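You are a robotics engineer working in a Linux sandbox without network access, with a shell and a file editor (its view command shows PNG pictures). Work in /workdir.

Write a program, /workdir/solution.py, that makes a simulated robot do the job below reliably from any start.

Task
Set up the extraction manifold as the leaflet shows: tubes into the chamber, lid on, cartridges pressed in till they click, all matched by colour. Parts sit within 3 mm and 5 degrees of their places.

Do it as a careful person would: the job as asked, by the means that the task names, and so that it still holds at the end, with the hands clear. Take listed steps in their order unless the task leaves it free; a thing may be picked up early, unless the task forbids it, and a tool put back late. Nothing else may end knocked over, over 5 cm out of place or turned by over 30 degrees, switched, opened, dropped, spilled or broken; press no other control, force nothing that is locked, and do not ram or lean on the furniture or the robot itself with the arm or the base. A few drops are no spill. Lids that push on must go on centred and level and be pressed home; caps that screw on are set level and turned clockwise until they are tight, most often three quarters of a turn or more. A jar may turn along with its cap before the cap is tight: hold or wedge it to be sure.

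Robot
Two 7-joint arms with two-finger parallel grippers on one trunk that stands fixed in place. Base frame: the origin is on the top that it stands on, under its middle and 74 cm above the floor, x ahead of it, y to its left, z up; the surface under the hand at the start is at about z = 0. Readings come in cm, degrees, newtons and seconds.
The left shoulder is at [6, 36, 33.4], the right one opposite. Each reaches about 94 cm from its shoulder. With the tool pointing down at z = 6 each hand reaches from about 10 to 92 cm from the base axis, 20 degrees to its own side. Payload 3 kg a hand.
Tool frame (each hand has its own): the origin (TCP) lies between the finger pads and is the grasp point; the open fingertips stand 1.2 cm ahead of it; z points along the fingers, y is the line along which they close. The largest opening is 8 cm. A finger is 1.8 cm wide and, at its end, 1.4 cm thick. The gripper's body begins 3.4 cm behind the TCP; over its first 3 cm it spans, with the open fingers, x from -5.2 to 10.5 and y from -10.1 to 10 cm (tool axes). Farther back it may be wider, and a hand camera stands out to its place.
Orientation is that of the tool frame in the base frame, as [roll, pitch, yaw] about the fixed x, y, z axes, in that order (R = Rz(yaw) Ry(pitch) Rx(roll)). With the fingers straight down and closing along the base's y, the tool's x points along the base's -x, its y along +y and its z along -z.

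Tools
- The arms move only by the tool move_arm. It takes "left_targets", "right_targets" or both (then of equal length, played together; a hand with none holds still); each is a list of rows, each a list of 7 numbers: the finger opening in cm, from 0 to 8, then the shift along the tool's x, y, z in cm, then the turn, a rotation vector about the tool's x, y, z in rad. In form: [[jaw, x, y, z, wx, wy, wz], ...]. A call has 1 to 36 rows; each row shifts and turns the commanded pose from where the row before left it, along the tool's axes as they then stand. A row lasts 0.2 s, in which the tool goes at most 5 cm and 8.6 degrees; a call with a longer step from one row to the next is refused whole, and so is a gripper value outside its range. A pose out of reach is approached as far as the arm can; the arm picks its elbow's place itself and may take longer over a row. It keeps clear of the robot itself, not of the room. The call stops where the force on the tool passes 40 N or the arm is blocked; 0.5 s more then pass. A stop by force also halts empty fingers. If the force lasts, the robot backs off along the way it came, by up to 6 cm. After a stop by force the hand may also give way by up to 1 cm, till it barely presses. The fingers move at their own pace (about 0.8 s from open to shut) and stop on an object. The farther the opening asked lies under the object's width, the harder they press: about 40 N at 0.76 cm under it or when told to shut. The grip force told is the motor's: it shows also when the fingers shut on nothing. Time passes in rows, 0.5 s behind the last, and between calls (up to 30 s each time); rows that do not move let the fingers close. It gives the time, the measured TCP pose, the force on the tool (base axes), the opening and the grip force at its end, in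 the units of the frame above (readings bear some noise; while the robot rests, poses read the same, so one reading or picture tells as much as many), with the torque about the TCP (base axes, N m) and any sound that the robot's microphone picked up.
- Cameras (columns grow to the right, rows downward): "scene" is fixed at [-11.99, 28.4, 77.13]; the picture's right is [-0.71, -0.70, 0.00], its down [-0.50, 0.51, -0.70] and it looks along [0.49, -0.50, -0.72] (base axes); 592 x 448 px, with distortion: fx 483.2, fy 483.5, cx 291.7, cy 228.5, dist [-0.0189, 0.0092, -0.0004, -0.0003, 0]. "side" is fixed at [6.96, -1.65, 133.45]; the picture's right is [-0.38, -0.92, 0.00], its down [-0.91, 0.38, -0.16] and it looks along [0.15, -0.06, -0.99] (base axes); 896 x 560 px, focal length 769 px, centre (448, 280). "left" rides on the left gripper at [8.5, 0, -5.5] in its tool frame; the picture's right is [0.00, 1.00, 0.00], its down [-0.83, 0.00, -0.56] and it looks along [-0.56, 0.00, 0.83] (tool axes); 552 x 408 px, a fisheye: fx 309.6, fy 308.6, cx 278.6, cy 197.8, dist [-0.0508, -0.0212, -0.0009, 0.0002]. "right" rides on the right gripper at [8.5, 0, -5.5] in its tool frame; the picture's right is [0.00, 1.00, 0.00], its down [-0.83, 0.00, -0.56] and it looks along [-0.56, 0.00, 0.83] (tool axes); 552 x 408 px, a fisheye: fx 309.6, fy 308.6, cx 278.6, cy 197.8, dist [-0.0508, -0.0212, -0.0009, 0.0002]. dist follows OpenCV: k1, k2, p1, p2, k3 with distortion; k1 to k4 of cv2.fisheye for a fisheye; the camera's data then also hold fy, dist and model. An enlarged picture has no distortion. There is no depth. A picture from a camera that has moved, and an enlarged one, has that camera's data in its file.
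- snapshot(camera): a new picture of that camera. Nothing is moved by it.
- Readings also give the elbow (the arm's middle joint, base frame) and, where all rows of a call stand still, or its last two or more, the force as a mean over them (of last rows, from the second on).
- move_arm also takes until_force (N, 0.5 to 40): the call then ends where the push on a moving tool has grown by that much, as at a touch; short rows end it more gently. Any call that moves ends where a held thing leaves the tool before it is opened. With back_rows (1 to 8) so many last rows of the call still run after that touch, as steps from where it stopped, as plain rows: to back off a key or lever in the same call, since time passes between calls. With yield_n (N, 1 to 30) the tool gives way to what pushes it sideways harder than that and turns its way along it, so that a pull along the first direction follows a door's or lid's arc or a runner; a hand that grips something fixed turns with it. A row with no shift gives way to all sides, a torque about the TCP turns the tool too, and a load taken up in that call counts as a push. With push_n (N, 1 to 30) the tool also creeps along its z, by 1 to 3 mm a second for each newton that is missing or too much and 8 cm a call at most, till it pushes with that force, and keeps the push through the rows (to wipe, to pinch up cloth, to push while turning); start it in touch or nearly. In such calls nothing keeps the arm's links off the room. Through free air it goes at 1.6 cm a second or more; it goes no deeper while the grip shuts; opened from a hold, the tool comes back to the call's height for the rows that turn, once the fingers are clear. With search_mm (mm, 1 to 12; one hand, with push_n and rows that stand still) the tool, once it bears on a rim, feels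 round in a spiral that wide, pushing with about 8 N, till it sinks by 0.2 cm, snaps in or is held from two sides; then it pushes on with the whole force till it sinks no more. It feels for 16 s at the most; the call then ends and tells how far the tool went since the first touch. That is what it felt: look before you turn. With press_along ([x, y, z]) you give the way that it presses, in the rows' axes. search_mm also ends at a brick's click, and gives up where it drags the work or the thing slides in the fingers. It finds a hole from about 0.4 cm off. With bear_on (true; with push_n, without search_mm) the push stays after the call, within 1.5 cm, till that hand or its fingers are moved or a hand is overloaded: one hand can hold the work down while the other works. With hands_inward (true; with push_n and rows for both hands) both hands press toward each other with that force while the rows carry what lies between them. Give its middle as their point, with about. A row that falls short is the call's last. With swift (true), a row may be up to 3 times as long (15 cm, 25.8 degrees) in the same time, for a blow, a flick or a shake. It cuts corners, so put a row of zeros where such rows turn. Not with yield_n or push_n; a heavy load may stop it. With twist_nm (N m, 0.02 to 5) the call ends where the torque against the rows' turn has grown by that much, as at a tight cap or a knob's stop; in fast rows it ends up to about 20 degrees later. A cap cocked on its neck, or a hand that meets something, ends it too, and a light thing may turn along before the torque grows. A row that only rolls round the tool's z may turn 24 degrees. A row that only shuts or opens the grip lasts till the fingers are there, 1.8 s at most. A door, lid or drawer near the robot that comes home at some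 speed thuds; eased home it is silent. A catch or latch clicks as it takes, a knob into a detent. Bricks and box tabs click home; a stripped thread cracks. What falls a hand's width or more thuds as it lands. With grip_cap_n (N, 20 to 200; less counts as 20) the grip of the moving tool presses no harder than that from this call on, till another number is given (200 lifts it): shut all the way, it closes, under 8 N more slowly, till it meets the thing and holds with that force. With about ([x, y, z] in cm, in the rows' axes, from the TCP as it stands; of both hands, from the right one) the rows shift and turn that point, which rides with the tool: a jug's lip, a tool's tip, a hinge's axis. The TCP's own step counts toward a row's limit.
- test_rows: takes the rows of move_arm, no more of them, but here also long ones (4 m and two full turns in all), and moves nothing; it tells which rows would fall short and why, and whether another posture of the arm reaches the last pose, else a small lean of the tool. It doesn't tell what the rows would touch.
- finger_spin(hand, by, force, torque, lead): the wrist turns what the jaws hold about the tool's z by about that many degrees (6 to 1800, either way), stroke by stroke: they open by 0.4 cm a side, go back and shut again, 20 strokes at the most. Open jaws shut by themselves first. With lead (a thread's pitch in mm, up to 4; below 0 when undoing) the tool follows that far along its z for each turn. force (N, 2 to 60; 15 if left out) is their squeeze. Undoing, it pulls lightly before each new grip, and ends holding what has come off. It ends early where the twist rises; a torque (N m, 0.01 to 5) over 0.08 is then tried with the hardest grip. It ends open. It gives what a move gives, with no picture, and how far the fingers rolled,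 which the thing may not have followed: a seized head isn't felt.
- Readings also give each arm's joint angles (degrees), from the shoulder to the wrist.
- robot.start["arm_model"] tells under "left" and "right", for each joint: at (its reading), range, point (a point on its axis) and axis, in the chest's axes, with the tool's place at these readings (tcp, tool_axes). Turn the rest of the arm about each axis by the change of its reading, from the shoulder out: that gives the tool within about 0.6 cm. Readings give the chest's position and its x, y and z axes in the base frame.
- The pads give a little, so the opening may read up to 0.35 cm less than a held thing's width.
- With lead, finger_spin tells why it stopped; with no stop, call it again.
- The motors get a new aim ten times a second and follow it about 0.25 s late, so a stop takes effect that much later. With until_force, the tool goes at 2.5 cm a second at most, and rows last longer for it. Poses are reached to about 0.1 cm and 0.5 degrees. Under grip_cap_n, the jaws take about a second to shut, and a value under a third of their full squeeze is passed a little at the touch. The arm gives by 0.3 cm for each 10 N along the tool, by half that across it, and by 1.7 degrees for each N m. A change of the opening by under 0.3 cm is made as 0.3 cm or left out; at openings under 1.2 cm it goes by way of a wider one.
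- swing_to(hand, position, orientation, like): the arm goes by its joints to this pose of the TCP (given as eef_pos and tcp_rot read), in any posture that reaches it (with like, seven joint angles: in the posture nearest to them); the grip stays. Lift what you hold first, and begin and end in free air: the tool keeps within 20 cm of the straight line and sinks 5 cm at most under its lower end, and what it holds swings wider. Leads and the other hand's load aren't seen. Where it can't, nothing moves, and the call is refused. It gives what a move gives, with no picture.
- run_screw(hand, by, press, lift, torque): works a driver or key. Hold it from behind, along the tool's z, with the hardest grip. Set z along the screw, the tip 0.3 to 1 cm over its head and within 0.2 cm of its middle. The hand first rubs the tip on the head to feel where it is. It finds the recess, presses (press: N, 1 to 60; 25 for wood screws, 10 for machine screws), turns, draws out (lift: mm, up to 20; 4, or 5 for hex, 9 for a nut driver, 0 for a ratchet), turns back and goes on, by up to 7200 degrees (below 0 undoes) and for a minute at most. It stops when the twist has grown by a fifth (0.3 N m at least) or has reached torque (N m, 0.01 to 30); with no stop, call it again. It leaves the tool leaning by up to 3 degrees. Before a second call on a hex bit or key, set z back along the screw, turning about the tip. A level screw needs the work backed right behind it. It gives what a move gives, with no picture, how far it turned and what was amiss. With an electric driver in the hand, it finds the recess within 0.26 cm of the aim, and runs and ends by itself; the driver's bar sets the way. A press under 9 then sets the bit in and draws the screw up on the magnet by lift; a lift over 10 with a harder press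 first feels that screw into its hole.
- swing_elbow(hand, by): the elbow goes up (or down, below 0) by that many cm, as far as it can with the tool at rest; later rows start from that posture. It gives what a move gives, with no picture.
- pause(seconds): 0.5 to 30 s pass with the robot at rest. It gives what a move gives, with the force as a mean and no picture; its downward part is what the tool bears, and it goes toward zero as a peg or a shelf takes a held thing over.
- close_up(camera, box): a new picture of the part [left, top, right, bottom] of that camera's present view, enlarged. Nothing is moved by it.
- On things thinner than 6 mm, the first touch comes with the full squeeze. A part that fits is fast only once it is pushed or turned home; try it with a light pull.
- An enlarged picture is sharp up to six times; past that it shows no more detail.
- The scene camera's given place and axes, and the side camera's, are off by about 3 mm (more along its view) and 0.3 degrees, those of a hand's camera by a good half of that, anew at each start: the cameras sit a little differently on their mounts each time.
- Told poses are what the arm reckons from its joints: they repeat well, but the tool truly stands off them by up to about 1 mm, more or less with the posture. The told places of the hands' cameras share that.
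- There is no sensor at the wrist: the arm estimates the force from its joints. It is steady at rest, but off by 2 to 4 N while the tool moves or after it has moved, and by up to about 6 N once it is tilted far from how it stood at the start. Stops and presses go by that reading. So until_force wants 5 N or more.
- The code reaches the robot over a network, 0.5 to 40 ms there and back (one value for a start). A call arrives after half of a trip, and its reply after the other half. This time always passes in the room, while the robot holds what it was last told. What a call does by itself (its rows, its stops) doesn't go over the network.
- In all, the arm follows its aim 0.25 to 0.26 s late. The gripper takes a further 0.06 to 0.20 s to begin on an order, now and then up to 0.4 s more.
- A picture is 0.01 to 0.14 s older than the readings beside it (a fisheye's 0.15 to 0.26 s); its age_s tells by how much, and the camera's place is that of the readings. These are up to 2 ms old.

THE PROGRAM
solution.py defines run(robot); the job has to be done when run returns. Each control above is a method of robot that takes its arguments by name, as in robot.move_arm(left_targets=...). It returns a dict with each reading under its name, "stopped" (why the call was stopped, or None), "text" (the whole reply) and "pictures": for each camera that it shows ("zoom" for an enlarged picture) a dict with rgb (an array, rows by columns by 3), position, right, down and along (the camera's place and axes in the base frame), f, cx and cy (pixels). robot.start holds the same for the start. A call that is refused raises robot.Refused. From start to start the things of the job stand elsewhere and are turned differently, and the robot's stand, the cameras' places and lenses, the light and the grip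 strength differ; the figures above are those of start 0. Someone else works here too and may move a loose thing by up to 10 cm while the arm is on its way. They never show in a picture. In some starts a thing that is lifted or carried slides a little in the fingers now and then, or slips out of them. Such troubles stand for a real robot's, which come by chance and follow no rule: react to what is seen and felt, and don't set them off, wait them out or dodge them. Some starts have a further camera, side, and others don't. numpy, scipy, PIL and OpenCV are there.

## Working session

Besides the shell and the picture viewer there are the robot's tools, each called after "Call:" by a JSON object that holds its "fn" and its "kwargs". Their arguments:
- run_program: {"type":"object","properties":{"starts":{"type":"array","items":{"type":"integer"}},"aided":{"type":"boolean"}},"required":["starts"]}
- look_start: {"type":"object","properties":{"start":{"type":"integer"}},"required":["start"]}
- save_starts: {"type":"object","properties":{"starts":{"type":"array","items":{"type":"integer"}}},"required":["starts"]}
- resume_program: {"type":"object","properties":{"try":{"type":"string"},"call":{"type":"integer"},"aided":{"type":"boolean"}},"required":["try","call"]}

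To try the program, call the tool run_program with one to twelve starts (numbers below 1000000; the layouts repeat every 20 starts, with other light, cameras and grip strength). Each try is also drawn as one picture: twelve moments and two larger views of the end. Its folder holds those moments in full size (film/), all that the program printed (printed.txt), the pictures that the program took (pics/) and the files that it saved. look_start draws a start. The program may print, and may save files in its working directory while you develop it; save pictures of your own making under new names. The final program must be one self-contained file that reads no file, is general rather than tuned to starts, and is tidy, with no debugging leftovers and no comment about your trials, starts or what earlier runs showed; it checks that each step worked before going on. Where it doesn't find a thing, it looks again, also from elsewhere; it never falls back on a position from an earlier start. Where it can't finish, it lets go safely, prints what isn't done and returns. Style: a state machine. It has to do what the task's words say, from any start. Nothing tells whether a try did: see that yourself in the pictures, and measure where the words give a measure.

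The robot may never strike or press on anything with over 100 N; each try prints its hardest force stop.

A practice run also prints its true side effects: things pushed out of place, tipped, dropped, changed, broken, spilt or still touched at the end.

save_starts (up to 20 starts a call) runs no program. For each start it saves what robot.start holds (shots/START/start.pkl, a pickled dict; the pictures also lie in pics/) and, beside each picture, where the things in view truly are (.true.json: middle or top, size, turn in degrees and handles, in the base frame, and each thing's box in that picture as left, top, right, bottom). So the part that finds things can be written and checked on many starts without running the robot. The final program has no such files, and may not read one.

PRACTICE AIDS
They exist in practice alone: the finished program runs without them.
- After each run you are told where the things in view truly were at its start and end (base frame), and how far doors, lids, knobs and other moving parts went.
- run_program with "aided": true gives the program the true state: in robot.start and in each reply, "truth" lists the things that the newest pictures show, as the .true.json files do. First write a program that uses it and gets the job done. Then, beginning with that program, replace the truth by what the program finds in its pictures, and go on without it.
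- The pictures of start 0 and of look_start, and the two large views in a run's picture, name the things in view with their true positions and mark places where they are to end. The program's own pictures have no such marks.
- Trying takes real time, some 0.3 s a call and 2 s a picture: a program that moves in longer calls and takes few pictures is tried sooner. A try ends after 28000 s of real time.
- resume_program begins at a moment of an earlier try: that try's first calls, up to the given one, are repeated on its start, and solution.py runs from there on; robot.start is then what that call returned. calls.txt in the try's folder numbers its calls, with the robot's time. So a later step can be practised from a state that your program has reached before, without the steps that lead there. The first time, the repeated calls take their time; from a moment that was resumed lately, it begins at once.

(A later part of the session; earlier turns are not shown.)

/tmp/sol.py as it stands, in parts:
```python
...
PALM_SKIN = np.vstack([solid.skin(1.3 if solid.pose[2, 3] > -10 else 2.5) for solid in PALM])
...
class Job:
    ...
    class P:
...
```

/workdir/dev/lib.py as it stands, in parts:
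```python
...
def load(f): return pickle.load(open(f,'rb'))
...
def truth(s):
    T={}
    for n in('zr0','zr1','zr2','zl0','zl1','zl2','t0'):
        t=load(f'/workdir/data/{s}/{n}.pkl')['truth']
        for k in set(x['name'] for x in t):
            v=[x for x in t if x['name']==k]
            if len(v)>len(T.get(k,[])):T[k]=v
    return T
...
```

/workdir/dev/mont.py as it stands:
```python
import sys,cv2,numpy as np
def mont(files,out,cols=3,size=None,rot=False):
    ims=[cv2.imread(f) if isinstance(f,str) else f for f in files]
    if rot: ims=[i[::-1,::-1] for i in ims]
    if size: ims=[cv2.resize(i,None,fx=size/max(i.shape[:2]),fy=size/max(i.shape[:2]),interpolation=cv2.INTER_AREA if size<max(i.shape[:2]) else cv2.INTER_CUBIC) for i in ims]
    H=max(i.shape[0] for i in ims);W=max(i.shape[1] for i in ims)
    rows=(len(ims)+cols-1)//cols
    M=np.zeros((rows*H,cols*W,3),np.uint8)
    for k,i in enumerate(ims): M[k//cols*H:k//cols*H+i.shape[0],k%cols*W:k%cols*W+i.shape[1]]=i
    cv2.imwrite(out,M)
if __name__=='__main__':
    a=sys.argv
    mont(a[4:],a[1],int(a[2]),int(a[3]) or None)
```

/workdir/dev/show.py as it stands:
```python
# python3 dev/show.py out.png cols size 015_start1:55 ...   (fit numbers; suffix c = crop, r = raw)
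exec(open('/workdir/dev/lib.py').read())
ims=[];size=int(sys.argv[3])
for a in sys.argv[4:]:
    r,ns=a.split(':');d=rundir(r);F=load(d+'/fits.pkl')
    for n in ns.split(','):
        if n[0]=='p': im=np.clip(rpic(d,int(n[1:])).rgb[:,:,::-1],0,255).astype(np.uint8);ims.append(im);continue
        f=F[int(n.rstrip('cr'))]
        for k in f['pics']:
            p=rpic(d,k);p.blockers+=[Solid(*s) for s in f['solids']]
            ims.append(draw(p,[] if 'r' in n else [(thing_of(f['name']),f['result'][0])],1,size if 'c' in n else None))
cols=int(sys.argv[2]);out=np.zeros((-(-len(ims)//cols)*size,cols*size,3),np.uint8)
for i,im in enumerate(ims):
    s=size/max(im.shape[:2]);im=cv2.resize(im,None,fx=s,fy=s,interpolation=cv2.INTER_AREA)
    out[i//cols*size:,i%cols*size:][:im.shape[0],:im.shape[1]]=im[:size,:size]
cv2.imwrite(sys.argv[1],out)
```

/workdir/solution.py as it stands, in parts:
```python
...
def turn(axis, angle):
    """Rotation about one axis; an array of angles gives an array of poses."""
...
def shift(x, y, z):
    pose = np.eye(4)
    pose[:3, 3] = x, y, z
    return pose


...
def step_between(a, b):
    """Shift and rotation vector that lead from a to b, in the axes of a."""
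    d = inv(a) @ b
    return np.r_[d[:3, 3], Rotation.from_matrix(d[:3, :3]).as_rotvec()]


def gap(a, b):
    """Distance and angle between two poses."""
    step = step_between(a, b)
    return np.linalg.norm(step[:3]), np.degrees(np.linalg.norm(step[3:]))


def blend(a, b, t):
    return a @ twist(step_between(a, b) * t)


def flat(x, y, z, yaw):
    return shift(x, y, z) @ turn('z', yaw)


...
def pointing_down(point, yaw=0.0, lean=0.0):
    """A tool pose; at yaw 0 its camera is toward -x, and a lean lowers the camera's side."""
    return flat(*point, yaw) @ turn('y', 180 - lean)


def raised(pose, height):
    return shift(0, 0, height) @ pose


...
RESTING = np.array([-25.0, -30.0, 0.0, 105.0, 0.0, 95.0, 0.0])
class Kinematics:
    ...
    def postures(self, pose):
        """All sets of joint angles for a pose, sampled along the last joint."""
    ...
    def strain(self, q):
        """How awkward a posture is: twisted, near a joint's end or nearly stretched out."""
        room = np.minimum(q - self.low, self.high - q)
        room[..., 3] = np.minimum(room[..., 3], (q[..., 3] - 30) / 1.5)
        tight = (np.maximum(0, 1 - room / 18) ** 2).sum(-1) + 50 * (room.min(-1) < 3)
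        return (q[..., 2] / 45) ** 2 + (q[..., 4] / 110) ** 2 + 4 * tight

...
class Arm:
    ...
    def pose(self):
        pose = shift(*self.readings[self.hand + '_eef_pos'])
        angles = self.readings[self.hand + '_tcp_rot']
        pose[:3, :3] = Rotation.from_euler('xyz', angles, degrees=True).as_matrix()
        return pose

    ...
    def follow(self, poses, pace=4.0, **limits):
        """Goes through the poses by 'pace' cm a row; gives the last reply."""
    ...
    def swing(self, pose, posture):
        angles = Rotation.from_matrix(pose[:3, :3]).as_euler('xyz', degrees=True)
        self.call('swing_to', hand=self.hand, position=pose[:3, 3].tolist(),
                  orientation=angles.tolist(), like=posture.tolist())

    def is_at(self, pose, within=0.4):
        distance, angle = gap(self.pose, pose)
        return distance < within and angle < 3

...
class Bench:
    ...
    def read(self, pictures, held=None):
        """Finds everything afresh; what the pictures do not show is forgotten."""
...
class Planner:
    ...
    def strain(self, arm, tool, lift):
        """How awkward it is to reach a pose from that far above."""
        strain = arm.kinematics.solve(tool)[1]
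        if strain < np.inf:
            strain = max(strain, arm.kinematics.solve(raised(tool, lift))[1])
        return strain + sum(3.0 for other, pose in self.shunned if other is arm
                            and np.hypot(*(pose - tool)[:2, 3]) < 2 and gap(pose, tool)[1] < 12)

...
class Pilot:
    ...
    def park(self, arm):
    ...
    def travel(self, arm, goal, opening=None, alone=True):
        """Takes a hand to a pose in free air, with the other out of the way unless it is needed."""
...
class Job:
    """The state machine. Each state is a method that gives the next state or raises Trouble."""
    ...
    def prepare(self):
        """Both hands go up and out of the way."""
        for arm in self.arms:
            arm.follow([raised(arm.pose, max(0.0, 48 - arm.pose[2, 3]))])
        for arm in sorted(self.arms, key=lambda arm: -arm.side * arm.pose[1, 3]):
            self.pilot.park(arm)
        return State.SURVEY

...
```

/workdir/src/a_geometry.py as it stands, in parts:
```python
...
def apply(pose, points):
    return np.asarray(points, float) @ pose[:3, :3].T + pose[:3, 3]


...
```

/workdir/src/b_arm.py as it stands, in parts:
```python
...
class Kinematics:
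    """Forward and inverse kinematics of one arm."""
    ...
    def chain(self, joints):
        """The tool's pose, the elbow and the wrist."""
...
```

```bash
cd /workdir && export OMP_NUM_THREADS=1 && cat > /tmp/a.py <<'E'
exec(open('/workdir/dev/lib.py').read())
S=load('/tmp/survey2.pkl'); print(type(S), type(S[0]) if 0 in S else None)
print([(round(truth(s)['manifold lid'][0]['centre'][0],1),round(truth(s)['manifold lid'][0]['centre'][1],1),truth(s)['manifold lid'][0]['yaw']) for s in range(20)])
E
python3 /tmp/a.py; cat dev/t_plan.py; cat > dev/exp_reach.py <<'E'

import pickle, time
def run(robot):
    job = Job(robot); job.prepare(); right, left = job.arms
    rng = np.random.default_rng(int(robot.start['pictures']['left']['f'] * 1000) % 9973)
    def test(arm, poses):
        rows, at = [], arm.pose
        for g in poses: rows.append([8.0, *step_between(at, g).tolist()]); at = g
        return robot.test_rows(**{arm.hand + '_targets': rows})['text']
    def attitude(p, most):
        d = rng.uniform(0, 360)
        return flat(*p, d) @ turn('y', rng.uniform(0, most)) @ turn('z', rng.uniform(0, 360)) @ turn('y', 180)
    maps, edge, free = [], [], []
    t = time.time()
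    for arm in job.arms:
        for i in range(350):
            g = attitude((rng.uniform(15, 36), rng.uniform(-45, -15), rng.uniform(1, 16)), 40)
            maps.append((arm.hand, g, test(arm, [g])))
    pickle.dump((maps, edge, free), open('out.pkl', 'wb'))
    print(time.time() - t)
    # boundary postures, in free air on the left side
    for i in range(70):
        arm = left if i < 45 else right
        if i == 45: left.parked = False; job.pilot.park(left)
        for _ in range(200):
            a = attitude((rng.uniform(30, 38), rng.uniform(30, 48), rng.uniform(30, 34)) if arm is left else (rng.uniform(18, 32), rng.uniform(5, 15), rng.uniform(30, 34)), 30)
            q = arm.kinematics.postures(a); q = q[arm.kinematics.strain(q) < 7] if len(q) else q
            if len(q): break
        if arm is left and i % 2 and (np.abs(q[:, 4]) > 110).any(): q = q[np.abs(q[:, 4]) > 110]
        try: arm.swing(a, q[rng.integers(len(q))])
        except Trouble: continue
        if not arm.is_at(a, 1): continue
        free.append((arm.hand, arm.joints))
        b = raised(a, -rng.uniform(8, 17))
        c = shift(-16, (36 - a[1, 3]) * 0.6, 0) @ b if arm is left else shift(0, 34, 0) @ b
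        path = [a, b, c]; way = []
        for u, v in zip(path, path[1:]):
            for k in range(1, 5):
                g = blend(u, v, k / 4); why = test(arm, [g]); way.append(arm.pose)
                arm.follow([g], 3.0)
                (free if arm.is_at(g, 0.5) else edge).append((arm.hand, arm.joints) + (() if arm.is_at(g, 0.5) else (why, gap(arm.pose, g))))
                if not arm.is_at(g, 0.5): break
            else: continue
            break
        arm.follow(way[::-1], 4.5)
        if arm.pose[2, 3] < 28: arm.follow([raised(arm.pose, 30 - arm.pose[2, 3])])
        pickle.dump((maps, edge, free), open('out.pkl', 'wb'))
    print(time.time() - t, len(edge), len(free))
E
cat src/*.py dev/exp_reach.py > solution.py && python3 -c "import solution" && echo ok
```

```text
<class 'dict'> <class 'dict'>
[(28.7, -32.7, -109.0), (27.9, -18.9, -87.0), (24.2, -29.4, 81.0), (22.8, -21.9, -86.0), (23.0, -31.0, -83.0), (28.9, -15.0, -98.0), (24.1, -25.6, -88.0), (22.7, -26.0, -73.0), (28.1, -20.5, -86.0), (23.3, -28.8, -72.0), (27.6, -29.9, -89.0), (24.9, -37.9, -99.0), (23.7, -25.6, -95.0), (22.7, -19.7, -101.0), (22.2, -24.6, -85.0), (22.7, -15.5, -89.0), (23.1, -30.6, 82.0), (27.2, -27.5, -87.0), (25.1, -26.3, -84.0), (22.6, -19.6, -95.0)]
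import sys;sys.path.insert(0,'/workdir/dev')
from lib import *
import time
class R:
    def __init__(s,n): s.start=load(f'/workdir/shots/{n}/start.pkl')
S=load('/tmp/survey2.pkl')
def desc(pick):
    if pick is None:return 'NONE'
    g=pick.grip;m=inv(g)[:3,2]
    return f"{pick.arm.hand[0]}{np.degrees(np.arctan2(-m[0],-m[2])):.0f}"+('' if from_the_top(g) else f"/d{-g[2,3]:.1f}/b{np.hypot(*g[:2,3]):.2f}/o{pick.opening}/r{tilt_between(pick.part.pose@g,turn('x',180)):.0f}")+('/REGRIP' if pick.regrip else '')
def setpose(arm,T):
    arm.readings[arm.hand+'_eef_pos']=T[:3,3];arm.readings[arm.hand+'_tcp_rot']=Rotation.from_matrix(T[:3,:3]).as_euler('xyz',degrees=True)
def one(s,change=None):
    t0=time.time();b=Bench();r=R(s%20);rd=dict(r.start);arms=[Arm(r,h,rd) for h in('right','left')];P=Planner(b,arms)
    for t in b.things: t.pose=S[s%20][t.name][0]
    b.leaflet.solids=S[s%20]['leaflet'][1];o=[s];n=0
    if change and not change(b,s):return
    while b.due():
        due=b.due();st=[p for p in due if p.pose[2,2]>.8]
        res=[(P.pick(p),p) for p in (st[:1] or due)]
        (c,pick),p=min(res,key=lambda x:x[0][0])
        if c>4 or not st: o.append(f'{p.name[0]}{p.name.split()[-1][0].upper()}:{desc(pick)}={c:.1f}')
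        if pick and pick.regrip and n<5:
            n+=1;a=pick.arm;a.part=p;a.held=inv(pick.grip);setpose(a,p.pose@pick.grip);rd[a.hand+'_grip_width']=pick.width
            T=P.clear_spot(a);a.part=None;o.append('NOSPOT' if T is None else f'->({T[0,3]:.0f},{T[1,3]:.0f})')
            if T is not None: p.pose=T@a.held;continue
        p.pose=b.seat(p);b.done.add(p)
    print(*o,round(time.time()-t0),flush=True)
if __name__=='__main__':
    from multiprocessing import Pool
    Pool(2).map(one,[int(a) for a in sys.argv[1:]] or range(20),1)
ok
```

Call:
{"fn": "run_program", "kwargs": {"starts": [0,20], "aided": true}}

```text
start 0: the program ran to its end; ended at 813 s after 1599 calls; force stops 0; side effects: none; picture: runs/017_start0/film.png
truly, at the start (base frame, cm): manifold chamber middle [34.9, -14.6, 4.8], turned -1.0 degrees; collection tube middle [27.5, 15.6, 4.6], turned -65.0 degrees; collection tube middle [29.4, 11.6, 4.6], turned -65.0 degrees; collection tube middle [31.2, 7.6, 4.6], turned -65.0 degrees; collection tube middle [33.1, 3.7, 4.6], turned -65.0 degrees; manifold lid middle [28.7, -32.7, 2.6], turned -109.0 degrees; extraction cartridge middle [37.2, -28.7, 4.7], turned -109.0 degrees; extraction cartridge middle [35.8, -32.8, 4.7], turned -109.0 degrees; extraction cartridge middle [34.4, -37.0, 4.7], turned -109.0 degrees; extraction cartridge middle [33.0, -41.1, 4.7], turned -109.0 degrees; manifold leaflet middle [58.9, -12.5, 13.3], turned -93.0 degrees; cartridge holder middle [30.2, -33.2, 1.0], turned -109.0 degrees; collection tube holder middle [30.3, 9.6, 1.7], turned -65.0 degrees
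truly, at the end (base frame, cm): manifold chamber middle [34.9, -14.6, 4.8], turned -1.0 degrees; collection tube middle [27.5, 15.6, 4.6], turned -65.0 degrees; collection tube middle [29.4, 11.6, 4.6], turned -65.0 degrees; collection tube middle [31.2, 7.6, 4.6], turned -65.0 degrees; collection tube middle [33.1, 3.7, 4.6], turned -65.0 degrees; manifold lid middle [28.7, -32.7, 2.6], turned -109.0 degrees; extraction cartridge middle [37.2, -28.7, 4.7], turned -109.0 degrees; extraction cartridge middle [35.8, -32.8, 4.7], turned -109.0 degrees; extraction cartridge middle [34.4, -37.0, 4.7], turned -109.0 degrees; extraction cartridge middle [33.0, -41.1, 4.7], turned -109.0 degrees; collection tube holder middle [30.3, 9.6, 1.7], turned -65.0 degrees
150.278972864151
574.7254891395569 58 384

start 20: the program ran to its end; ended at 787 s after 1598 calls; force stops 0; side effects: none; picture: runs/017_start20/film.png
truly, at the start (base frame, cm): manifold chamber middle [34.9, -14.6, 4.8], turned -1.0 degrees; collection tube middle [27.5, 15.6, 4.6], turned -65.0 degrees; collection tube middle [29.4, 11.6, 4.6], turned -65.0 degrees; collection tube middle [31.2, 7.6, 4.6], turned -65.0 degrees; collection tube middle [33.1, 3.7, 4.6], turned -65.0 degrees; manifold lid middle [28.7, -32.7, 2.6], turned -109.0 degrees; extraction cartridge middle [37.2, -28.7, 4.7], turned -109.0 degrees; extraction cartridge middle [35.8, -32.8, 4.7], turned -109.0 degrees; extraction cartridge middle [34.4, -37.0, 4.7], turned -109.0 degrees; extraction cartridge middle [33.0, -41.1, 4.7], turned -109.0 degrees; lens wipe box middle [64.0, -61.0, 3.5], turned -97.0 degrees; manifold leaflet middle [58.9, -12.5, 13.3], turned -93.0 degrees; cartridge holder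 middle [30.2, -33.2, 1.0], turned -109.0 degrees; collection tube holder middle [30.3, 9.6, 1.7], turned -65.0 degrees
truly, at the end (base frame, cm): manifold chamber middle [34.9, -14.6, 4.8], turned -1.0 degrees; collection tube middle [27.5, 15.6, 4.6], turned -65.0 degrees; collection tube middle [29.4, 11.6, 4.6], turned -65.0 degrees; collection tube middle [31.2, 7.6, 4.6], turned -65.0 degrees; collection tube middle [33.1, 3.7, 4.6], turned -65.0 degrees; manifold lid middle [28.7, -32.7, 2.6], turned -109.0 degrees; extraction cartridge middle [37.2, -28.7, 4.7], turned -109.0 degrees; extraction cartridge middle [35.8, -32.8, 4.7], turned -109.0 degrees; extraction cartridge middle [34.4, -37.0, 4.7], turned -109.0 degrees; extraction cartridge middle [33.0, -41.1, 4.7], turned -109.0 degrees; collection tube holder middle [30.3, 9.6, 1.7], turned -65.0 degrees
142.88688254356384
563.7850952148438 58 384
```

```bash
cd /workdir && export OMP_NUM_THREADS=1 && cat > dev/t_edge.py <<'E'
exec(open('/workdir/dev/lib.py').read())
import re
maps,edge,free=load('runs/017_start0/out.pkl');st=load('shots/0/start.pkl')
K={h:Kinematics(st,h) for h in('left','right')}
def frames(k,j):
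    q=np.asarray(j)*k.signs
    l1=turn('z',q[0]);upper=l1@turn('y',q[1])@turn('z',q[2]);fore=upper@turn('y',q[3]);l5=fore@turn('z',q[4]);hand=l5@turn('y',q[5])
    pose,e,w=k.chain(j);return pose,e,w,l1,upper,l5,hand
def seg(a,b,n=12): return a+np.linspace(0,1,n)[:,None]*(b-a)
def feats(h,j):
    k=K[h];pose,e,w,l1,up,l5,hand=frames(k,j);s=k.shoulder
    ax=seg(s*[1,1,0],s,30);d=lambda A,B:np.linalg.norm(A[:,None]-B,axis=2).min()
    post=lambda P:np.hypot(P[:,0],P[:,1]).min()
    fore=seg(w-l5[:3,2]*38.4,w);l7=w+hand[:3,:3]@[-8.8,0,0]
    return dict(eP=post(e[None]),fP=post(fore),wA=d(w[None],ax),fA=d(fore,ax),l7A=d(seg(l7-5*pose[:3,2],l7+10*pose[:3,2]),ax),hA=d(apply(pose,PALM_SKIN),ax),hP=post(apply(pose,PALM_SKIN)),ez=e[2],ex=e[0],ey=e[1]*k.side)
if __name__=='__main__':
  for h,j,why,g in edge:
    m=re.search(r'row 1: (.*?);',why);f=feats(h,j)
    print(h[0],str(j.round().astype(int).tolist()).replace(' ',''),(m[1][:14] if m else why[:14]).replace('the arm would ','BODY'),' '.join(f'{a}{v:.1f}' for a,v in f.items()))
  F=[feats(h,j) for h,j in free];print({a:round(min(f[a] for f in F),1) for a in F[0]})
E
python3 dev/t_edge.py
```

```text
l [-79,-94,63,174,72,114,-133] joint 4 at its eP7.9 fP14.1 wA21.5 fA20.0 l7A23.1 hA12.5 hP39.0 ez34.7 ex7.1 ey3.4
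l [62,-75,-59,174,-63,86,109] BODY eP65.3 fP45.0 wA21.3 fA19.8 l7A24.5 hA14.6 hP32.9 ez45.7 ex-1.7 ey65.3
l [33,-99,-75,174,-52,100,85] joint 2, 4 at  eP62.0 fP54.3 wA21.4 fA19.9 l7A21.5 hA12.1 hP37.3 ez30.7 ex-16.2 ey59.8
l [-44,-90,64,174,44,105,-63] BODY eP14.3 fP6.5 wA21.4 fA19.9 l7A19.6 hA7.3 hP31.3 ez37.0 ex-11.4 ey8.6
l [-50,-69,48,173,56,89,-34] BODY eP12.9 fP7.9 wA21.8 fA20.3 l7A23.9 hA12.6 hP36.6 ez49.8 ex-6.8 ey10.9
l [59,-71,-64,174,-60,78,40] BODY eP64.5 fP46.4 wA21.4 fA19.9 l7A25.1 hA13.9 hP34.3 ez47.2 ex-2.4 ey64.4
l [55,-56,-65,174,-58,58,-42] BODY eP60.1 fP47.3 wA21.4 fA19.9 l7A26.9 hA16.5 hP36.7 ez54.0 ex-1.9 ey60.1
l [-77,-98,56,174,65,108,-79] joint 2, 4 at  eP6.6 fP12.0 wA21.5 fA20.0 l7A22.6 hA12.7 hP40.2 ez33.3 ex5.7 ey3.4
l [28,-75,-65,173,-61,76,89] BODY eP59.0 fP53.7 wA21.7 fA20.2 l7A25.9 hA17.5 hP43.4 ez44.8 ex-16.6 ey56.7
l [-73,-94,85,174,86,90,-171] joint 2, 4 at  eP5.7 fP12.1 wA21.3 fA19.8 l7A25.9 hA16.6 hP48.1 ez32.1 ex4.6 ey3.4
l [57,-62,-61,174,-61,63,-66] BODY eP61.8 fP46.0 wA21.4 fA19.9 l7A26.6 hA16.5 hP39.2 ez51.7 ex-2.3 ey61.7
l [57,-91,-59,174,-65,93,-149] BODY eP66.6 fP47.4 wA21.4 fA19.9 l7A24.2 hA18.9 hP35.6 ez37.0 ex-5.4 ey66.4
l [-72,-98,74,168,73,100,89] BODY eP5.2 fP10.6 wA24.4 fA22.7 l7A27.1 hA19.6 hP41.6 ez31.1 ex3.8 ey3.5
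l [-91,-99,79,174,74,124,-197] joint 2, 4 at  eP15.4 fP23.0 wA21.3 fA19.8 l7A21.2 hA11.0 hP44.1 ez30.2 ex14.6 ey4.7
l [49,-90,-61,174,-63,94,-84] joint 4 at its eP65.2 fP49.4 wA21.4 fA19.9 l7A23.9 hA15.5 hP43.0 ez37.6 ex-9.5 ey64.5
l [44,-71,-62,173,-62,80,25] BODY eP61.7 fP50.1 wA21.7 fA20.2 l7A25.4 hA14.6 hP39.9 ez47.5 ex-9.6 ey61.0
l [-52,-60,74,174,62,63,-154] BODY eP11.0 fP6.3 wA21.4 fA19.9 l7A26.0 hA15.3 hP43.1 ez50.9 ex-3.8 ey10.3
l [58,-98,-67,174,-57,94,-70] joint 2, 4 at  eP67.1 fP48.8 wA21.4 fA19.9 l7A23.1 hA12.5 hP37.5 ez32.4 ex-4.5 ey66.9
l [-77,-99,76,174,83,125,-185] joint 2, 4 at  eP7.4 fP14.0 wA21.3 fA19.8 l7A23.3 hA12.8 hP41.2 ez30.5 ex6.5 ey3.5
l [40,-72,-58,174,-50,78,119] joint 4, 7 at  eP60.8 fP50.0 wA21.4 fA19.9 l7A24.4 hA13.4 hP38.6 ez47.4 ex-11.6 ey59.7
l [50,-99,-53,174,-56,93,-20] joint 2, 4 at  eP65.4 fP48.6 wA21.4 fA19.9 l7A23.1 hA13.0 hP36.6 ez33.5 ex-9.7 ey64.6
l [-74,-90,67,174,86,102,59] joint 2, 4 at  eP6.0 fP11.8 wA21.3 fA19.8 l7A25.5 hA16.0 hP41.5 ez36.6 ex4.8 ey3.5
l [-47,-67,56,174,54,84,-124] BODY eP13.8 fP7.6 wA21.4 fA19.9 l7A23.7 hA12.2 hP36.1 ez49.7 ex-7.8 ey11.3
l [50,-88,-63,174,-62,79,60] BODY eP65.5 fP49.2 wA21.4 fA19.9 l7A25.3 hA14.9 hP37.4 ez38.2 ex-8.4 ey65.0
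l [50,-94,-66,174,-56,101,-87] joint 4 at its eP65.7 fP50.3 wA21.4 fA19.9 l7A21.9 hA12.9 hP40.0 ez34.3 ex-8.8 ey65.1
l [-75,-99,69,174,66,97,57] joint 2, 4 at  eP6.3 fP12.4 wA21.3 fA19.8 l7A23.9 hA13.4 hP42.4 ez31.5 ex5.3 ey3.4
l [113,71,-102,174,53,91,37] BODY eP6.2 fP9.4 wA21.4 fA19.9 l7A21.1 hA8.5 hP37.3 ez45.2 ex1.8 ey5.9
l [18,-79,-72,174,-54,60,62] BODY eP56.7 fP55.3 wA21.4 fA19.9 l7A26.8 hA17.3 hP45.9 ez42.0 ex-20.6 ey52.9
l [-50,-64,60,174,36,76,-150] BODY eP12.4 fP7.2 wA21.4 fA19.9 l7A23.5 hA12.6 hP43.0 ez50.8 ex-5.8 ey11.0
l [-55,-63,68,174,63,67,-91] BODY eP10.1 fP6.8 wA21.4 fA19.9 l7A26.3 hA17.3 hP40.1 ez50.3 ex-3.0 ey9.6
l [-56,-67,52,174,76,78,-140] joint 4 at its eP10.5 fP7.4 wA21.4 fA19.9 l7A26.1 hA17.0 hP41.4 ez50.2 ex-3.8 ey9.8
l [38,-84,-67,172,-61,96,40] BODY eP62.9 fP53.6 wA22.7 fA21.1 l7A24.3 hA12.6 hP42.8 ez39.6 ex-13.6 ey61.4
l [33,-89,-73,174,-54,88,-46] joint 4 at its eP62.0 fP53.8 wA21.4 fA19.9 l7A23.2 hA11.8 hP39.8 ez36.4 ex-16.1 ey59.8
l [56,-78,-59,174,-63,81,-78] BODY eP65.1 fP46.6 wA21.5 fA20.0 l7A25.4 hA15.9 hP39.4 ez44.3 ex-4.7 ey64.9
l [-43,-82,49,174,37,97,11] BODY eP15.9 fP9.5 wA21.4 fA19.9 l7A20.2 hA10.3 hP32.8 ez42.9 ex-12.0 ey10.5
l [-63,-70,72,174,73,66,-125] joint 4 at its eP6.8 fP7.8 wA21.4 fA19.9 l7A26.5 hA16.7 hP43.0 ez46.6 ex0.1 ey6.8
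l [34,-80,-67,174,-58,81,-73] BODY eP61.2 fP52.8 wA21.4 fA19.9 l7A24.8 hA14.2 hP45.3 ez42.1 ex-15.3 ey59.2
l [-63,-65,64,174,82,71,-178] joint 4 at its eP8.6 fP9.4 wA21.4 fA19.9 l7A26.2 hA18.4 hP47.5 ez50.2 ex0.4 ey8.6
l [37,-47,-62,174,-59,50,118] joint 4, 7 at  eP54.4 fP51.0 wA21.5 fA20.0 l7A27.5 hA17.3 hP42.7 ez57.8 ex-6.0 ey54.1
l [35,-63,-56,174,-56,85,24] BODY eP57.7 fP50.4 wA21.4 fA19.9 l7A23.6 hA12.2 hP40.8 ez51.9 ex-11.3 ey56.6
l [-76,-98,72,174,79,100,46] joint 2, 4 at  eP7.1 fP13.5 wA21.5 fA20.0 l7A25.3 hA15.2 hP43.5 ez31.3 ex6.2 ey3.4
l [-63,-68,73,174,52,86,-17] BODY eP7.2 fP8.0 wA21.4 fA19.9 l7A22.0 hA10.1 hP37.0 ez47.6 ex0.0 ey7.2
r [14,54,73,102,-44,70,-180] BODY eP37.2 fP30.7 wA57.1 fA40.9 l7A63.2 hA56.5 hP23.9 ez49.8 ex30.3 ey21.6
r [56,71,54,39,-49,90,-160] BODY eP19.3 fP24.9 wA71.5 fA36.8 l7A78.7 hA72.5 hP42.1 ez39.3 ex18.2 ey6.3
r [109,26,-35,116,-2,66,96] BODY eP16.2 fP8.2 wA51.4 fA40.3 l7A55.3 hA43.1 hP17.3 ez58.9 ex4.1 ey15.6
r [164,-61,-90,136,-81,67,-137] joint 1 at its eP49.9 fP25.3 wA41.7 fA36.0 l7A46.8 hA42.0 hP15.1 ez48.8 ex34.8 ey35.8
r [164,-63,-92,127,-68,63,-86] joint 1 at its eP50.5 fP32.1 wA46.6 fA38.6 l7A52.7 hA43.9 hP26.0 ez47.5 ex35.4 ey36.0
r [164,-72,-89,135,-95,71,-194] joint 1 at its eP52.1 fP27.1 wA42.7 fA36.6 l7A46.6 hA40.4 hP16.7 ez43.1 ex37.2 ey36.6
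r [42,11,33,129,26,30,73] BODY eP27.1 fP17.6 wA45.4 fA38.0 l7A53.5 hA45.2 hP17.7 ez63.0 ex12.7 ey24.0
r [164,-74,-92,132,-79,78,-170] joint 1 at its eP52.4 fP29.2 wA43.9 fA37.2 l7A49.3 hA41.7 hP17.0 ez42.0 ex37.5 ey36.6
r [64,72,27,25,-22,91,113] the arm is str eP17.5 fP21.1 wA71.9 fA35.1 l7A79.3 hA68.2 hP39.3 ez36.2 ex16.7 ey5.3
r [131,20,-55,116,9,56,-44] BODY eP20.0 fP6.7 wA51.6 fA40.3 l7A58.3 hA48.6 hP17.5 ez61.5 ex1.2 ey20.0
r [110,21,-36,119,15,43,-11] BODY eP18.2 fP9.2 wA50.1 fA39.9 l7A58.6 hA48.1 hP19.8 ez60.4 ex4.4 ey17.6
r [164,-44,-93,130,-32,55,-175] joint 1 at its eP45.4 fP28.1 wA44.7 fA37.6 l7A51.0 hA45.1 hP16.1 ez55.8 ex29.7 ey34.3
r [12,48,76,113,-55,70,103] BODY eP36.5 fP24.8 wA52.6 fA40.6 l7A58.5 hA47.8 hP19.3 ez53.2 ex28.5 ey22.9
r [61,22,17,114,-2,43,-30] BODY eP22.3 fP16.5 wA52.3 fA40.5 l7A61.0 hA51.3 hP21.0 ez59.7 ex13.1 ey18.0
r [26,84,89,81,-79,87,-132] BODY eP33.8 fP32.8 wA64.0 fA40.4 l7A71.1 hA65.5 hP34.7 ez36.5 ex30.5 ey14.6
r [56,82,71,22,-44,76,-139] the arm is str eP18.2 fP25.9 wA71.9 fA34.8 l7A80.2 hA73.9 hP47.5 ez35.1 ex17.3 ey5.4
{'eP': np.float64(4.3), 'fP': np.float64(2.6), 'wA': np.float64(21.3), 'fA': np.float64(19.8), 'l7A': np.float64(20.6), 'hA': np.float64(8.8), 'hP': np.float64(9.2), 'ez': np.float64(34.1), 'ex': np.float64(-19.2), 'ey': np.float64(4.0)}
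```

```bash
cd /workdir && export OMP_NUM_THREADS=1 && cat > /tmp/a.py <<'E'
__name__='x';exec(open('/workdir/dev/t_edge.py').read())
def oth(h,j):
    k=K[h];pose,e,w,l1,up,l5,hand=frames(k,j);s=k.shoulder*[1,-1,1]
    ax=seg(s*[1,1,0],s,30);d=lambda A,B:np.linalg.norm(A[:,None]-B,axis=2).min()
    l7=w+hand[:3,:3]@[-8.8,0,0]
    return pose[:3,3].round(),w.round(),round(d(w[None],ax),1),round(d(seg(l7-5*pose[:3,2],l7+10*pose[:3,2]),ax),1),round(d(apply(pose,PALM_SKIN),ax),1)
for h,j,why,g in edge:
    if h=='right':print(j.round().astype(int),*oth(h,j),np.round(g,1),why[-45:])
print('free right',sorted([oth(h,j)[2:] for h,j in free if h=='right'])[:6])
print('flipped',[(j.round().astype(int).tolist(),K[h].chain(j)[0][:3,3].round().tolist()) for h,j in free if abs(j[4])>105][:8],sum(abs(j[4])>105 for h,j in free))
import collections
for hand in('right','left'):
    C=collections.defaultdict(collections.Counter)
    for h,g,t in maps:
        if h!=hand:continue
        r='ok' if 'every' in t else 'other' if 'another posture' in t else 'no'
        k=K[h];q=k.postures(g)
        if len(q):
            room=np.minimum(q-k.low,k.high-q).min(1);nm=np.abs(q[:,4])<110
            key=('N%d'%min(room[nm].max()//4*4,12) if nm.any() else 'N-','F%d'%min(room[~nm].max()//4*4,12) if (~nm).any() else 'F-')
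        else:key='none'
        C[key][r]+=1
    for k in sorted(C,key=str):print(hand,k,dict(C[k]))
E
python3 /tmp/a.py
```

```text
[  14   54   73  102  -44   70 -180] [22. 24. 20.] [27. 16. 40.] 29.8 21.1 12.6 [3. 0.] -3.0, 15.0, 0.0] degrees about the base axes)
[  56   71   54   39  -49   90 -160] [27. 39. 20.] [27. 32. 41.] 22.7 21.6 12.0 [7.5 0.1] lear posture reaches the last pose from here)
[109  26 -35 116  -2  66  96] [23. 12. 15.] [17. 14. 37.] 24.7 18.0 14.0 [2.8 0.1] 6.0, 13.0, -6.0] degrees about the base axes)
[ 164  -61  -90  136  -81   67 -137] [24. 11. 18.] [25.  1. 38.] 40.4 31.0 22.3 [1.6 0.6] her posture of the arm reaches the last pose)
[164 -63 -92 127 -68  63 -86] [28. 14. 21.] [32.  2. 39.] 43.0 33.0 22.4 [5.7 0.4] her posture of the arm reaches the last pose)
[ 164  -72  -89  135  -95   71 -194] [27. 14. 19.] [27.  1. 37.] 41.1 31.1 19.9 [6.3 0.3] her posture of the arm reaches the last pose)
[ 42  11  33 129  26  30  73] [19. 20. 22.] [19.  7. 40.] 32.3 24.8 13.3 [2.4 0.2] [6.0, 14.0, 3.0] degrees about the base axes)
[ 164  -74  -92  132  -79   78 -170] [26.  9. 15.] [29.  1. 36.] 41.8 33.1 22.6 [8.5 0. ] her posture of the arm reaches the last pose)
[ 64  72  27  25 -22  91 113] [31. 38. 19.] [30. 31. 41.] 25.5 25.6 17.1 [3.9 0.7] 30.0, 4.0, -3.0] degrees about the base axes)
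[131  20 -55 116   9  56 -44] [19. 20. 25.] [14. 14. 45.] 26.5 19.0 13.8 [8.  0.1] lear posture reaches the last pose from here)
[110  21 -36 119  15  43 -11] [21. 21. 18.] [17. 13. 39.] 26.1 20.9 11.6 [6.5 0.3] 16.0, 25.0, 0.0] degrees about the base axes)
[ 164  -44  -93  130  -32   55 -175] [21. 12. 22.] [28.  2. 41.] 41.1 30.8 20.5 [8.2 0.4] her posture of the arm reaches the last pose)
[ 12  48  76 113 -55  70 103] [19. 20. 20.] [21. 14. 41.] 28.0 19.1 9.9 [3.4 0.1] 12.0, 9.0, -2.0] degrees about the base axes)
[ 61  22  17 114  -2  43 -30] [19. 24. 18.] [18. 15. 38.] 25.2 18.1 12.1 [8.5 0.4] 10.0, 28.0, 2.0] degrees about the base axes)
[  26   84   89   81  -79   87 -132] [22. 33. 17.] [27. 24. 37.] 23.9 17.3 6.4 [8.6 0.3] 29.0, 8.0, -3.0] degrees about the base axes)
[  56   82   71   22  -44   76 -139] [29. 45. 22.] [33. 30. 38.] 28.5 27.4 20.3 [1.4 0.3] .0, -4.0, -12.0] degrees about the base axes)
free right [(np.float64(23.2), np.float64(21.6), np.float64(11.7)), (np.float64(23.4), np.float64(26.1), np.float64(16.6)), (np.float64(24.0), np.float64(17.4), np.float64(6.6)), (np.float64(24.1), np.float64(17.8), np.float64(7.0)), (np.float64(24.8), np.float64(23.4), np.float64(14.7)), (np.float64(24.9), np.float64(19.6), np.float64(9.1))]
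flipped [] 0
right ('N-', 'F0') {'other': 15, 'no': 30}
right ('N-', 'F12') {'no': 2, 'other': 8, 'ok': 3}
right ('N-', 'F4') {'no': 21, 'other': 18, 'ok': 1}
right ('N-', 'F8') {'no': 10, 'other': 24}
right ('N0', 'F-') {'no': 3, 'ok': 1}
right ('N0', 'F0') {'ok': 3, 'other': 1}
right ('N0', 'F12') {'ok': 2, 'other': 6, 'no': 3}
right ('N0', 'F4') {'other': 2, 'ok': 2}
right ('N0', 'F8') {'other': 5, 'ok': 2}
right ('N12', 'F-') {'ok': 41, 'other': 7}
right ('N12', 'F0') {'ok': 5}
right ('N12', 'F12') {'other': 5, 'ok': 7}
right ('N12', 'F4') {'ok': 4}
right ('N12', 'F8') {'ok': 1}
right ('N4', 'F-') {'ok': 7, 'no': 2}
right ('N4', 'F0') {'other': 1, 'ok': 2}
right ('N4', 'F12') {'other': 12, 'no': 3, 'ok': 3}
right ('N4', 'F4') {'ok': 6, 'other': 2}
right ('N4', 'F8') {'ok': 3}
right ('N8', 'F-') {'ok': 9, 'other': 1}
right ('N8', 'F0') {'ok': 7, 'other': 1}
right ('N8', 'F12') {'other': 11, 'ok': 7}
right ('N8', 'F4') {'other': 1}
right ('N8', 'F8') {'other': 1, 'ok': 2}
right none {'no': 36, 'other': 1}
left ('N12', 'F-') {'no': 70, 'ok': 73, 'other': 42}
left ('N12', 'F0') {'no': 13, 'ok': 15, 'other': 6}
left ('N12', 'F12') {'ok': 19, 'other': 12, 'no': 11}
left ('N12', 'F4') {'no': 8, 'ok': 2, 'other': 4}
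left ('N12', 'F8') {'ok': 9, 'no': 7, 'other': 3}
left ('N4', 'F12') {'ok': 2}
left ('N8', 'F-') {'no': 1}
left ('N8', 'F12') {'ok': 1}
left ('N8', 'F8') {'other': 1}
left none {'no': 49, 'ok': 2}
```

```bash
cd /workdir && export OMP_NUM_THREADS=1 && cat > /tmp/a.py <<'E'
__name__='x';exec(open('/workdir/dev/t_edge.py').read())
import matplotlib
E
cat > /tmp/a.py <<'E'
__name__='x';exec(open('/workdir/dev/t_edge.py').read())
k=K['left'];rows=[]
for h,g,t in maps:
    if h!='left':continue
    q=k.postures(g)
    if not len(q) or k.strain(q).min()>4:continue
    r='ok' if 'every' in t else 'other' if 'another posture' in t else 'no'
    P=apply(g,[(0,0,z) for z in(0,-5,-10,-15,-20,-25)])
    rows.append((r,np.hypot(P[:,0]-6,P[:,1]+36),P))
y=np.array([r[0]!='no' for r in rows]);y2=np.array([r[0]=='ok' for r in rows]);D=np.array([r[1] for r in rows])
def best(v,y):
    e=[(((v>t)!=y).sum(),round(t,1)) for t in np.unique(v)];return min(e)
print(len(y),y.sum())
for i in range(6):print(i,best(D[:,i],y),best(D[:,i],y2))
print('min',best(D[:,1:5].min(1),y),best(D[:,2:].min(1),y))
for i in (3,4,5):
  o=np.argsort(D[:,i]);print(''.join({'ok':'+','other':'o','no':'.'}[rows[j][0]] for j in o));print([round(D[o[j],i]) for j in range(0,len(o),20)])
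E
python3 /tmp/a.py
```

```text
297 188
0 (np.int64(44), np.float64(20.3)) (np.int64(77), np.float64(20.9))
1 (np.int64(34), np.float64(18.3)) (np.int64(66), np.float64(21.6))
2 (np.int64(24), np.float64(19.5)) (np.int64(63), np.float64(20.1))
3 (np.int64(29), np.float64(18.6)) (np.int64(58), np.float64(20.9))
4 (np.int64(38), np.float64(18.6)) (np.int64(61), np.float64(21.9))
5 (np.int64(47), np.float64(18.2)) (np.int64(64), np.float64(22.2))
min (np.int64(25), np.float64(17.2)) (np.int64(32), np.float64(18.1))
........................................................+......oo..+..............o.....oo..o+o.+....o.+..o.o.+.+oo+..+oo.....oo+ooo...oo.+o+.+++++++++oo+.oo+ooooo+++++++++o++o+++++ooo++oo++++oo+++o+++++++o++o+++++o++oooooo++oo+oo+++++++oo++++++++++o++++++o+o++++o++o+o+++o+++++++o++++++++++o+o+o+
[2, 11, 14, 16, 17, 18, 20, 21, 22, 24, 26, 28, 29, 30, 34]
..............................................+.......o...........oo+........+..o..+.o.+..+.+.o.oo..oo...oo..+o.o..+.o.++oo..oo.+++.+.+.o.o.+o.o.o+oo+oo.+++o.+++o++.+++o++o+o+++o.++o+++o+oooo+o+++++o+++++o+o+o+oo++++++++++oo+++o++o+oooo+++++o++++o++o+++++++o++++oo+++++o+++++o++++++++o+++++++oo+o+
[1, 11, 13, 15, 17, 19, 20, 21, 22, 24, 26, 28, 30, 32, 36]
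.................................o+.............................o.+o.o++....o+.o+..o.o.+..o...oo..+++o+...oo.o....++++o.o.+.o+.ooo..+o...o..o.ooo+...o++.++o++++++.+o.o+o++o++o+o.+o++++.o+oo++++oooo+++o.++o++o++++++++o++++o+oo++o+++oo+o+++++oo++o+++++++++oo++++o+++o+++o+++++++++++++o+o+++++o+++oo+
[1, 10, 13, 15, 17, 19, 20, 22, 23, 24, 27, 28, 31, 34, 37]
```

```bash
cd /workdir && cat > dev/exp_reach.py <<'E'

import pickle, time, re
def run(robot):
    job = Job(robot); job.prepare(); right, left = job.arms
    def test(arm, poses):
        rows, at = [], arm.pose
        for g in poses: rows.append([8.0, *step_between(at, g).tolist()]); at = g
        return robot.test_rows(**{arm.hand + '_targets': rows})['text']
    out = open('out.txt', 'w')
    def scan(arm, tag, leans, zs, yaws):
        for yaw in yaws:
            job.pilot.travel(arm, pointing_down((36, -14, 20) if arm is left else (40, -33, 20), yaw), alone=False)
            for z in zs:
                for lean in leans:
                    res = []
                    for a in (-10, 15, 35, 55):
                        rs = np.arange(29, 13, -0.5); u = np.array([np.cos(np.radians(a)), np.sin(np.radians(a))])
                        ps = [pointing_down((*([6, -36] + r * u), z), yaw, lean if abs(yaw) > 90 else -lean) for r in rs]
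                        t = test(arm, [blend(arm.pose, ps[0], 0.5)] + ps); m = re.search(r'short: row (\d+)', t)
                        res.append((f"{rs[max(int(m[1]) - 3, 0)]:.1f}" + ('J' if 'joint' in t else 'S' if 'stretch' in t else 'B')) if m else 'all')
                    print(tag, 'yaw', yaw, 'z', z, 'out', lean, *res, file=out, flush=True)
    scan(left, 'L rest', (0, 10), (4.9, 16), (0, 170))
    for q in ([20, -45, 0, 60, 0, 95, 0], [-70, -30, 0, 105, 0, 95, 0]):
        job.pilot.park(left); q = np.array(q, float)
        p = right.kinematics.chain(q)[0]
        right.swing(p, q); print(right.joints, file=out)
        scan(left, f'L {q[0]}', (0,), (4.9, 16), (0, 170))
    job.pilot.park(left); right.swing(right.kinematics.chain(RESTING)[0], RESTING)
    scan(right, 'R', (0, 10, 20, 30), (2, 7, 16), (0,))
E
cat src/*.py dev/exp_reach.py > solution.py && python3 -c "import solution" && echo ok
```

```text
ok
```

Call:
{"fn": "run_program", "kwargs": {"starts": [0], "aided": true}}

```text
start 0: the program ran to its end; ended at 93 s after 132 calls; force stops 0; side effects: none; picture: runs/018_start0/film.png
truly, at the start (base frame, cm): manifold chamber middle [34.9, -14.6, 4.8], turned -1.0 degrees; collection tube middle [27.5, 15.6, 4.6], turned -65.0 degrees; collection tube middle [29.4, 11.6, 4.6], turned -65.0 degrees; collection tube middle [31.2, 7.6, 4.6], turned -65.0 degrees; collection tube middle [33.1, 3.7, 4.6], turned -65.0 degrees; manifold lid middle [28.7, -32.7, 2.6], turned -109.0 degrees; extraction cartridge middle [37.2, -28.7, 4.7], turned -109.0 degrees; extraction cartridge middle [35.8, -32.8, 4.7], turned -109.0 degrees; extraction cartridge middle [34.4, -37.0, 4.7], turned -109.0 degrees; extraction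 cartridge middle [33.0, -41.1, 4.7], turned -109.0 degrees; manifold leaflet middle [58.9, -12.5, 13.3], turned -93.0 degrees; cartridge holder middle [30.2, -33.2, 1.0], turned -109.0 degrees; collection tube holder middle [30.3, 9.6, 1.7], turned -65.0 degrees
truly, at the end (base frame, cm): manifold chamber middle [34.9, -14.6, 4.8], turned -1.0 degrees; collection tube middle [27.5, 15.6, 4.6], turned -65.0 degrees; collection tube middle [29.4, 11.6, 4.6], turned -65.0 degrees; collection tube middle [31.2, 7.6, 4.6], turned -65.0 degrees; collection tube middle [33.1, 3.7, 4.6], turned -65.0 degrees; manifold lid middle [28.7, -32.7, 2.6], turned -109.0 degrees; extraction cartridge middle [37.2, -28.7, 4.7], turned -109.0 degrees; extraction cartridge middle [35.8, -32.8, 4.7], turned -109.0 degrees; extraction cartridge middle [34.4, -37.0, 4.7], turned -109.0 degrees; extraction cartridge middle [33.0, -41.1, 4.7], turned -109.0 degrees; cartridge holder middle [30.2, -33.2, 1.0], turned -109.0 degrees; manifold leaflet middle [59.5, -12.0, 13.3], turned -95.0 degrees; lens wipe box middle [64.0, -61.0, 3.5], turned -97.0 degrees
```

```bash
cd /workdir && cat runs/018_start0/out.txt
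```

```text
L rest yaw 0 z 4.9 out 0 29.0S 21.0B 18.5B 18.5B
L rest yaw 0 z 4.9 out 10 29.0S 20.0B 18.0B 17.5B
L rest yaw 0 z 16 out 0 29.0S 16.0B 15.5B 18.0B
L rest yaw 0 z 16 out 10 29.0S 14.0B all 15.0B
L rest yaw 170 z 4.9 out 0 29.0S 15.5B 17.0B 20.0B
L rest yaw 170 z 4.9 out 10 29.0S 15.0B 15.5B 19.0B
L rest yaw 170 z 16 out 0 29.0S 16.0B 15.5B 18.0B
L rest yaw 170 z 16 out 10 29.0S all 14.5B 15.5B
[ 19.4 -44.9  -0.2  59.8   0.8  95.1  -0.4]
L 20.0 yaw 0 z 4.9 out 0 29.0S 21.0B 18.5B 18.5B
L 20.0 yaw 0 z 16 out 0 29.0S 16.0B all 15.0B
L 20.0 yaw 170 z 4.9 out 0 29.0S 15.5B 17.5B 20.0B
L 20.0 yaw 170 z 16 out 0 29.0S all 14.0B 15.5B
[-71.7 -30.    1.1 105.1   0.6  95.   -0.7]
L -70.0 yaw 0 z 4.9 out 0 29.0S 21.0B 18.5B 18.5B
L -70.0 yaw 0 z 16 out 0 29.0B 19.5B 19.5B 18.0B
L -70.0 yaw 170 z 4.9 out 0 29.0S 18.0B 18.0B 20.0B
L -70.0 yaw 170 z 16 out 0 29.0S 19.5B 19.5B 19.0B
R yaw 0 z 2 out 0 21.0B 21.0J 19.0B 19.0B
R yaw 0 z 2 out 10 19.5B 20.5B 18.5B 17.5B
R yaw 0 z 2 out 20 18.0B 18.0B 17.0B 17.0J
R yaw 0 z 2 out 30 16.0B 16.5J 16.0B 16.0B
R yaw 0 z 7 out 0 24.5J 24.5J 24.5J 24.5J
R yaw 0 z 7 out 10 21.5J 22.0J 22.0J 23.0J
R yaw 0 z 7 out 20 18.0J 18.5B 19.0J 20.5J
R yaw 0 z 7 out 30 15.0B 15.0B 14.5J 17.0J
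R yaw 0 z 16 out 0 26.5B 26.0B 25.5J 25.5J
R yaw 0 z 16 out 10 23.0B 22.5B 22.0J 23.0J
R yaw 0 z 16 out 20 19.5B 18.5B 18.5J 20.0J
R yaw 0 z 16 out 30 16.0B 15.5B 15.5B 16.5J
```

```bash
cd /workdir && L=runs/015_start1/log.txt; sed -n '400p' $L | cut -c150-420; sed -n '512,523p' $L | cut -c1-170; echo; sed -n '568,589p' $L | cut -c1-170;  python3 dev/show.py /tmp/a.png 3 430 015_start1:109,111,112,81,99,90
```

```text
.39] F [-0.1, 0.6, 1.5] w 1.44  stopped in row 3 (left hand): it sank and bears again, or is held from two sides; the commanded pose is now th snap
  fit108 red cartridge p[391, 394, 398] share 0.79 hits 202 moved 0.06/0.2 [35.00 -25.14 8.37|z -0.001 0.003 1.00|yaw -0.0] ERR [-0.09 -0.05  0.02] tilt 0.2/0
   #399 t683 r  n8 {'until_force': 9} [ 35.   -25.15   7.01] F [1.1, 1.0, 1.7] w 3.16   
   #400 t684 r  n1  [ 35.   -25.15   7.  ] F [1.1, 1.0, 1.6] w 1.51   
   #401 t685 r  n5  [ 34.95 -25.16   9.95] F [-0.4, 1.6, 0.4] w 1.51   
   #402 t688 r  n12  [ 35.01 -25.17  27.  ] F [0.7, 0.7, 0.4] w 1.51 q[-1,-35,21,158,12,66,-6]  
== CHOOSE red cartridge #402 real 755
== ALIGN red cartridge #402 real 755
   #403 t691 r  n12  [24.58  2.34 26.94] F [1.8, 0.2, 2.0] w 1.51 q[20,-15,44,139,9,62,-18]  
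  fit109 red cartridge p[405] share 0.83 hits 65 moved 0.15/0.7 [24.65 2.42 28.24|z -0.011 -0.012 1.00|yaw 74.5] ERR [-0.01  0.07 -0.01] tilt 0.9/0
  fit110 lid p[405] share 0.94 hits 54 moved 0.11/0.1 [27.73 7.44 8.99|z 0.000 0.000 1.00|yaw 59.5] ERR [ 0.03 -0.16 -0.01] tilt 0.0/0
   #406 t696 r  n18 {'until_force': 9} [24.62  2.18 19.16] F [0.8, 1.2, 0.6] w 1.51   
  fit111 red cartridge p[408] share 0.77 hits 61 moved 0.01/0.1 [24.71 2.33 20.46|z 0.005 0.005 1.00|yaw 59.7] ERR [0.09 0.11 0.01] tilt 0.4/1

   #441 t774 l  n14  [28.52 -1.15 24.33] F [-0.7, -1.3, -1.0] w 7.99 q[38,-13,21,147,7,46,-82]  
   #444 t776 l  n3  [21.36  5.94 24.18] F [1.3, -0.6, -0.1] w 7.99   
  fit113 red cartridge p[443, 446] share 0.82 hits 149 moved 0.07/0.2 [24.91 2.41 19.02|z 0.000 0.003 1.00|yaw 59.6] ERR [ 0.11 -0.01 -0.03] tilt 0.2/0
  pick red cartridge left tilt 0 depth 1.4 open 3.2 regrip False [24.91 2.40 17.62|z -0.000 -0.003 -1.00|yaw 44.6]
== FETCH red cartridge #446 real 857
   #447 t779 l  n2  [24.93  2.45 22.26] F [1.1, 0.2, 0.0] w 3.21   
   #448 t780 l  n3 {'until_force': 9} [24.89  2.41 21.16] F [0.0, -1.0, -0.9] w 3.21   
  fit114 red cartridge p[450] share 0.71 hits 58 moved 0.04/1.3 [24.93 2.44 19.03|z 0.018 0.016 1.00|yaw 59.6] ERR [ 0.06 -0.02 -0.02] tilt 1.4/0
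  fit115 red cartridge p[443, 446, 450] share 0.76 hits 202 moved 0.03/1.1 [24.92 2.41 19.02|z 0.004 0.004 1.00|yaw 59.6] ERR [ 0.1  -0.   -0.03] tilt 0.3/0
   #451 t783 l  n9 {'until_force': 9} [24.87  2.43 17.55] F [-0.3, -0.5, 0.3] w 3.21   
   #452 t784 l  n1  [24.87  2.43 17.55] F [-0.4, -0.5, 0.5] w 1.55   
== INSERT red cartridge #452 real 862
  height 0.06
   #453 t786 l  n6 {'until_force': 6} [24.87  2.43 17.55] F [-0.5, -0.5, 0.6] w 1.55  stopped in row 5 (left hand): the force on the tool changed by as much as was asked;
  height 0.06
  height 0.06
   #454 t790 l  n23 {'until_force': 27} [24.95  2.33 17.53] F [1.3, -0.6, 0.9] w 1.54  stopped in row 15 (left hand): the force on the tool changed by as much as was aske
  height 0.04
   #455 t794 l  n22 {'until_force': 34} [24.97  2.32 17.13] F [-4.7, 5.9, 30.1] w 1.54   
   #456 t796 l  n1  [24.96  2.32 17.12] F [-0.3, -0.3, 0.9] w 2.84   
   #457 t798 l  n8 {'until_force': 9} [24.88  2.47 19.55] F [0.9, -0.1, -0.5] w 2.84   
!! TROUBLE insert the left hand fell short
```

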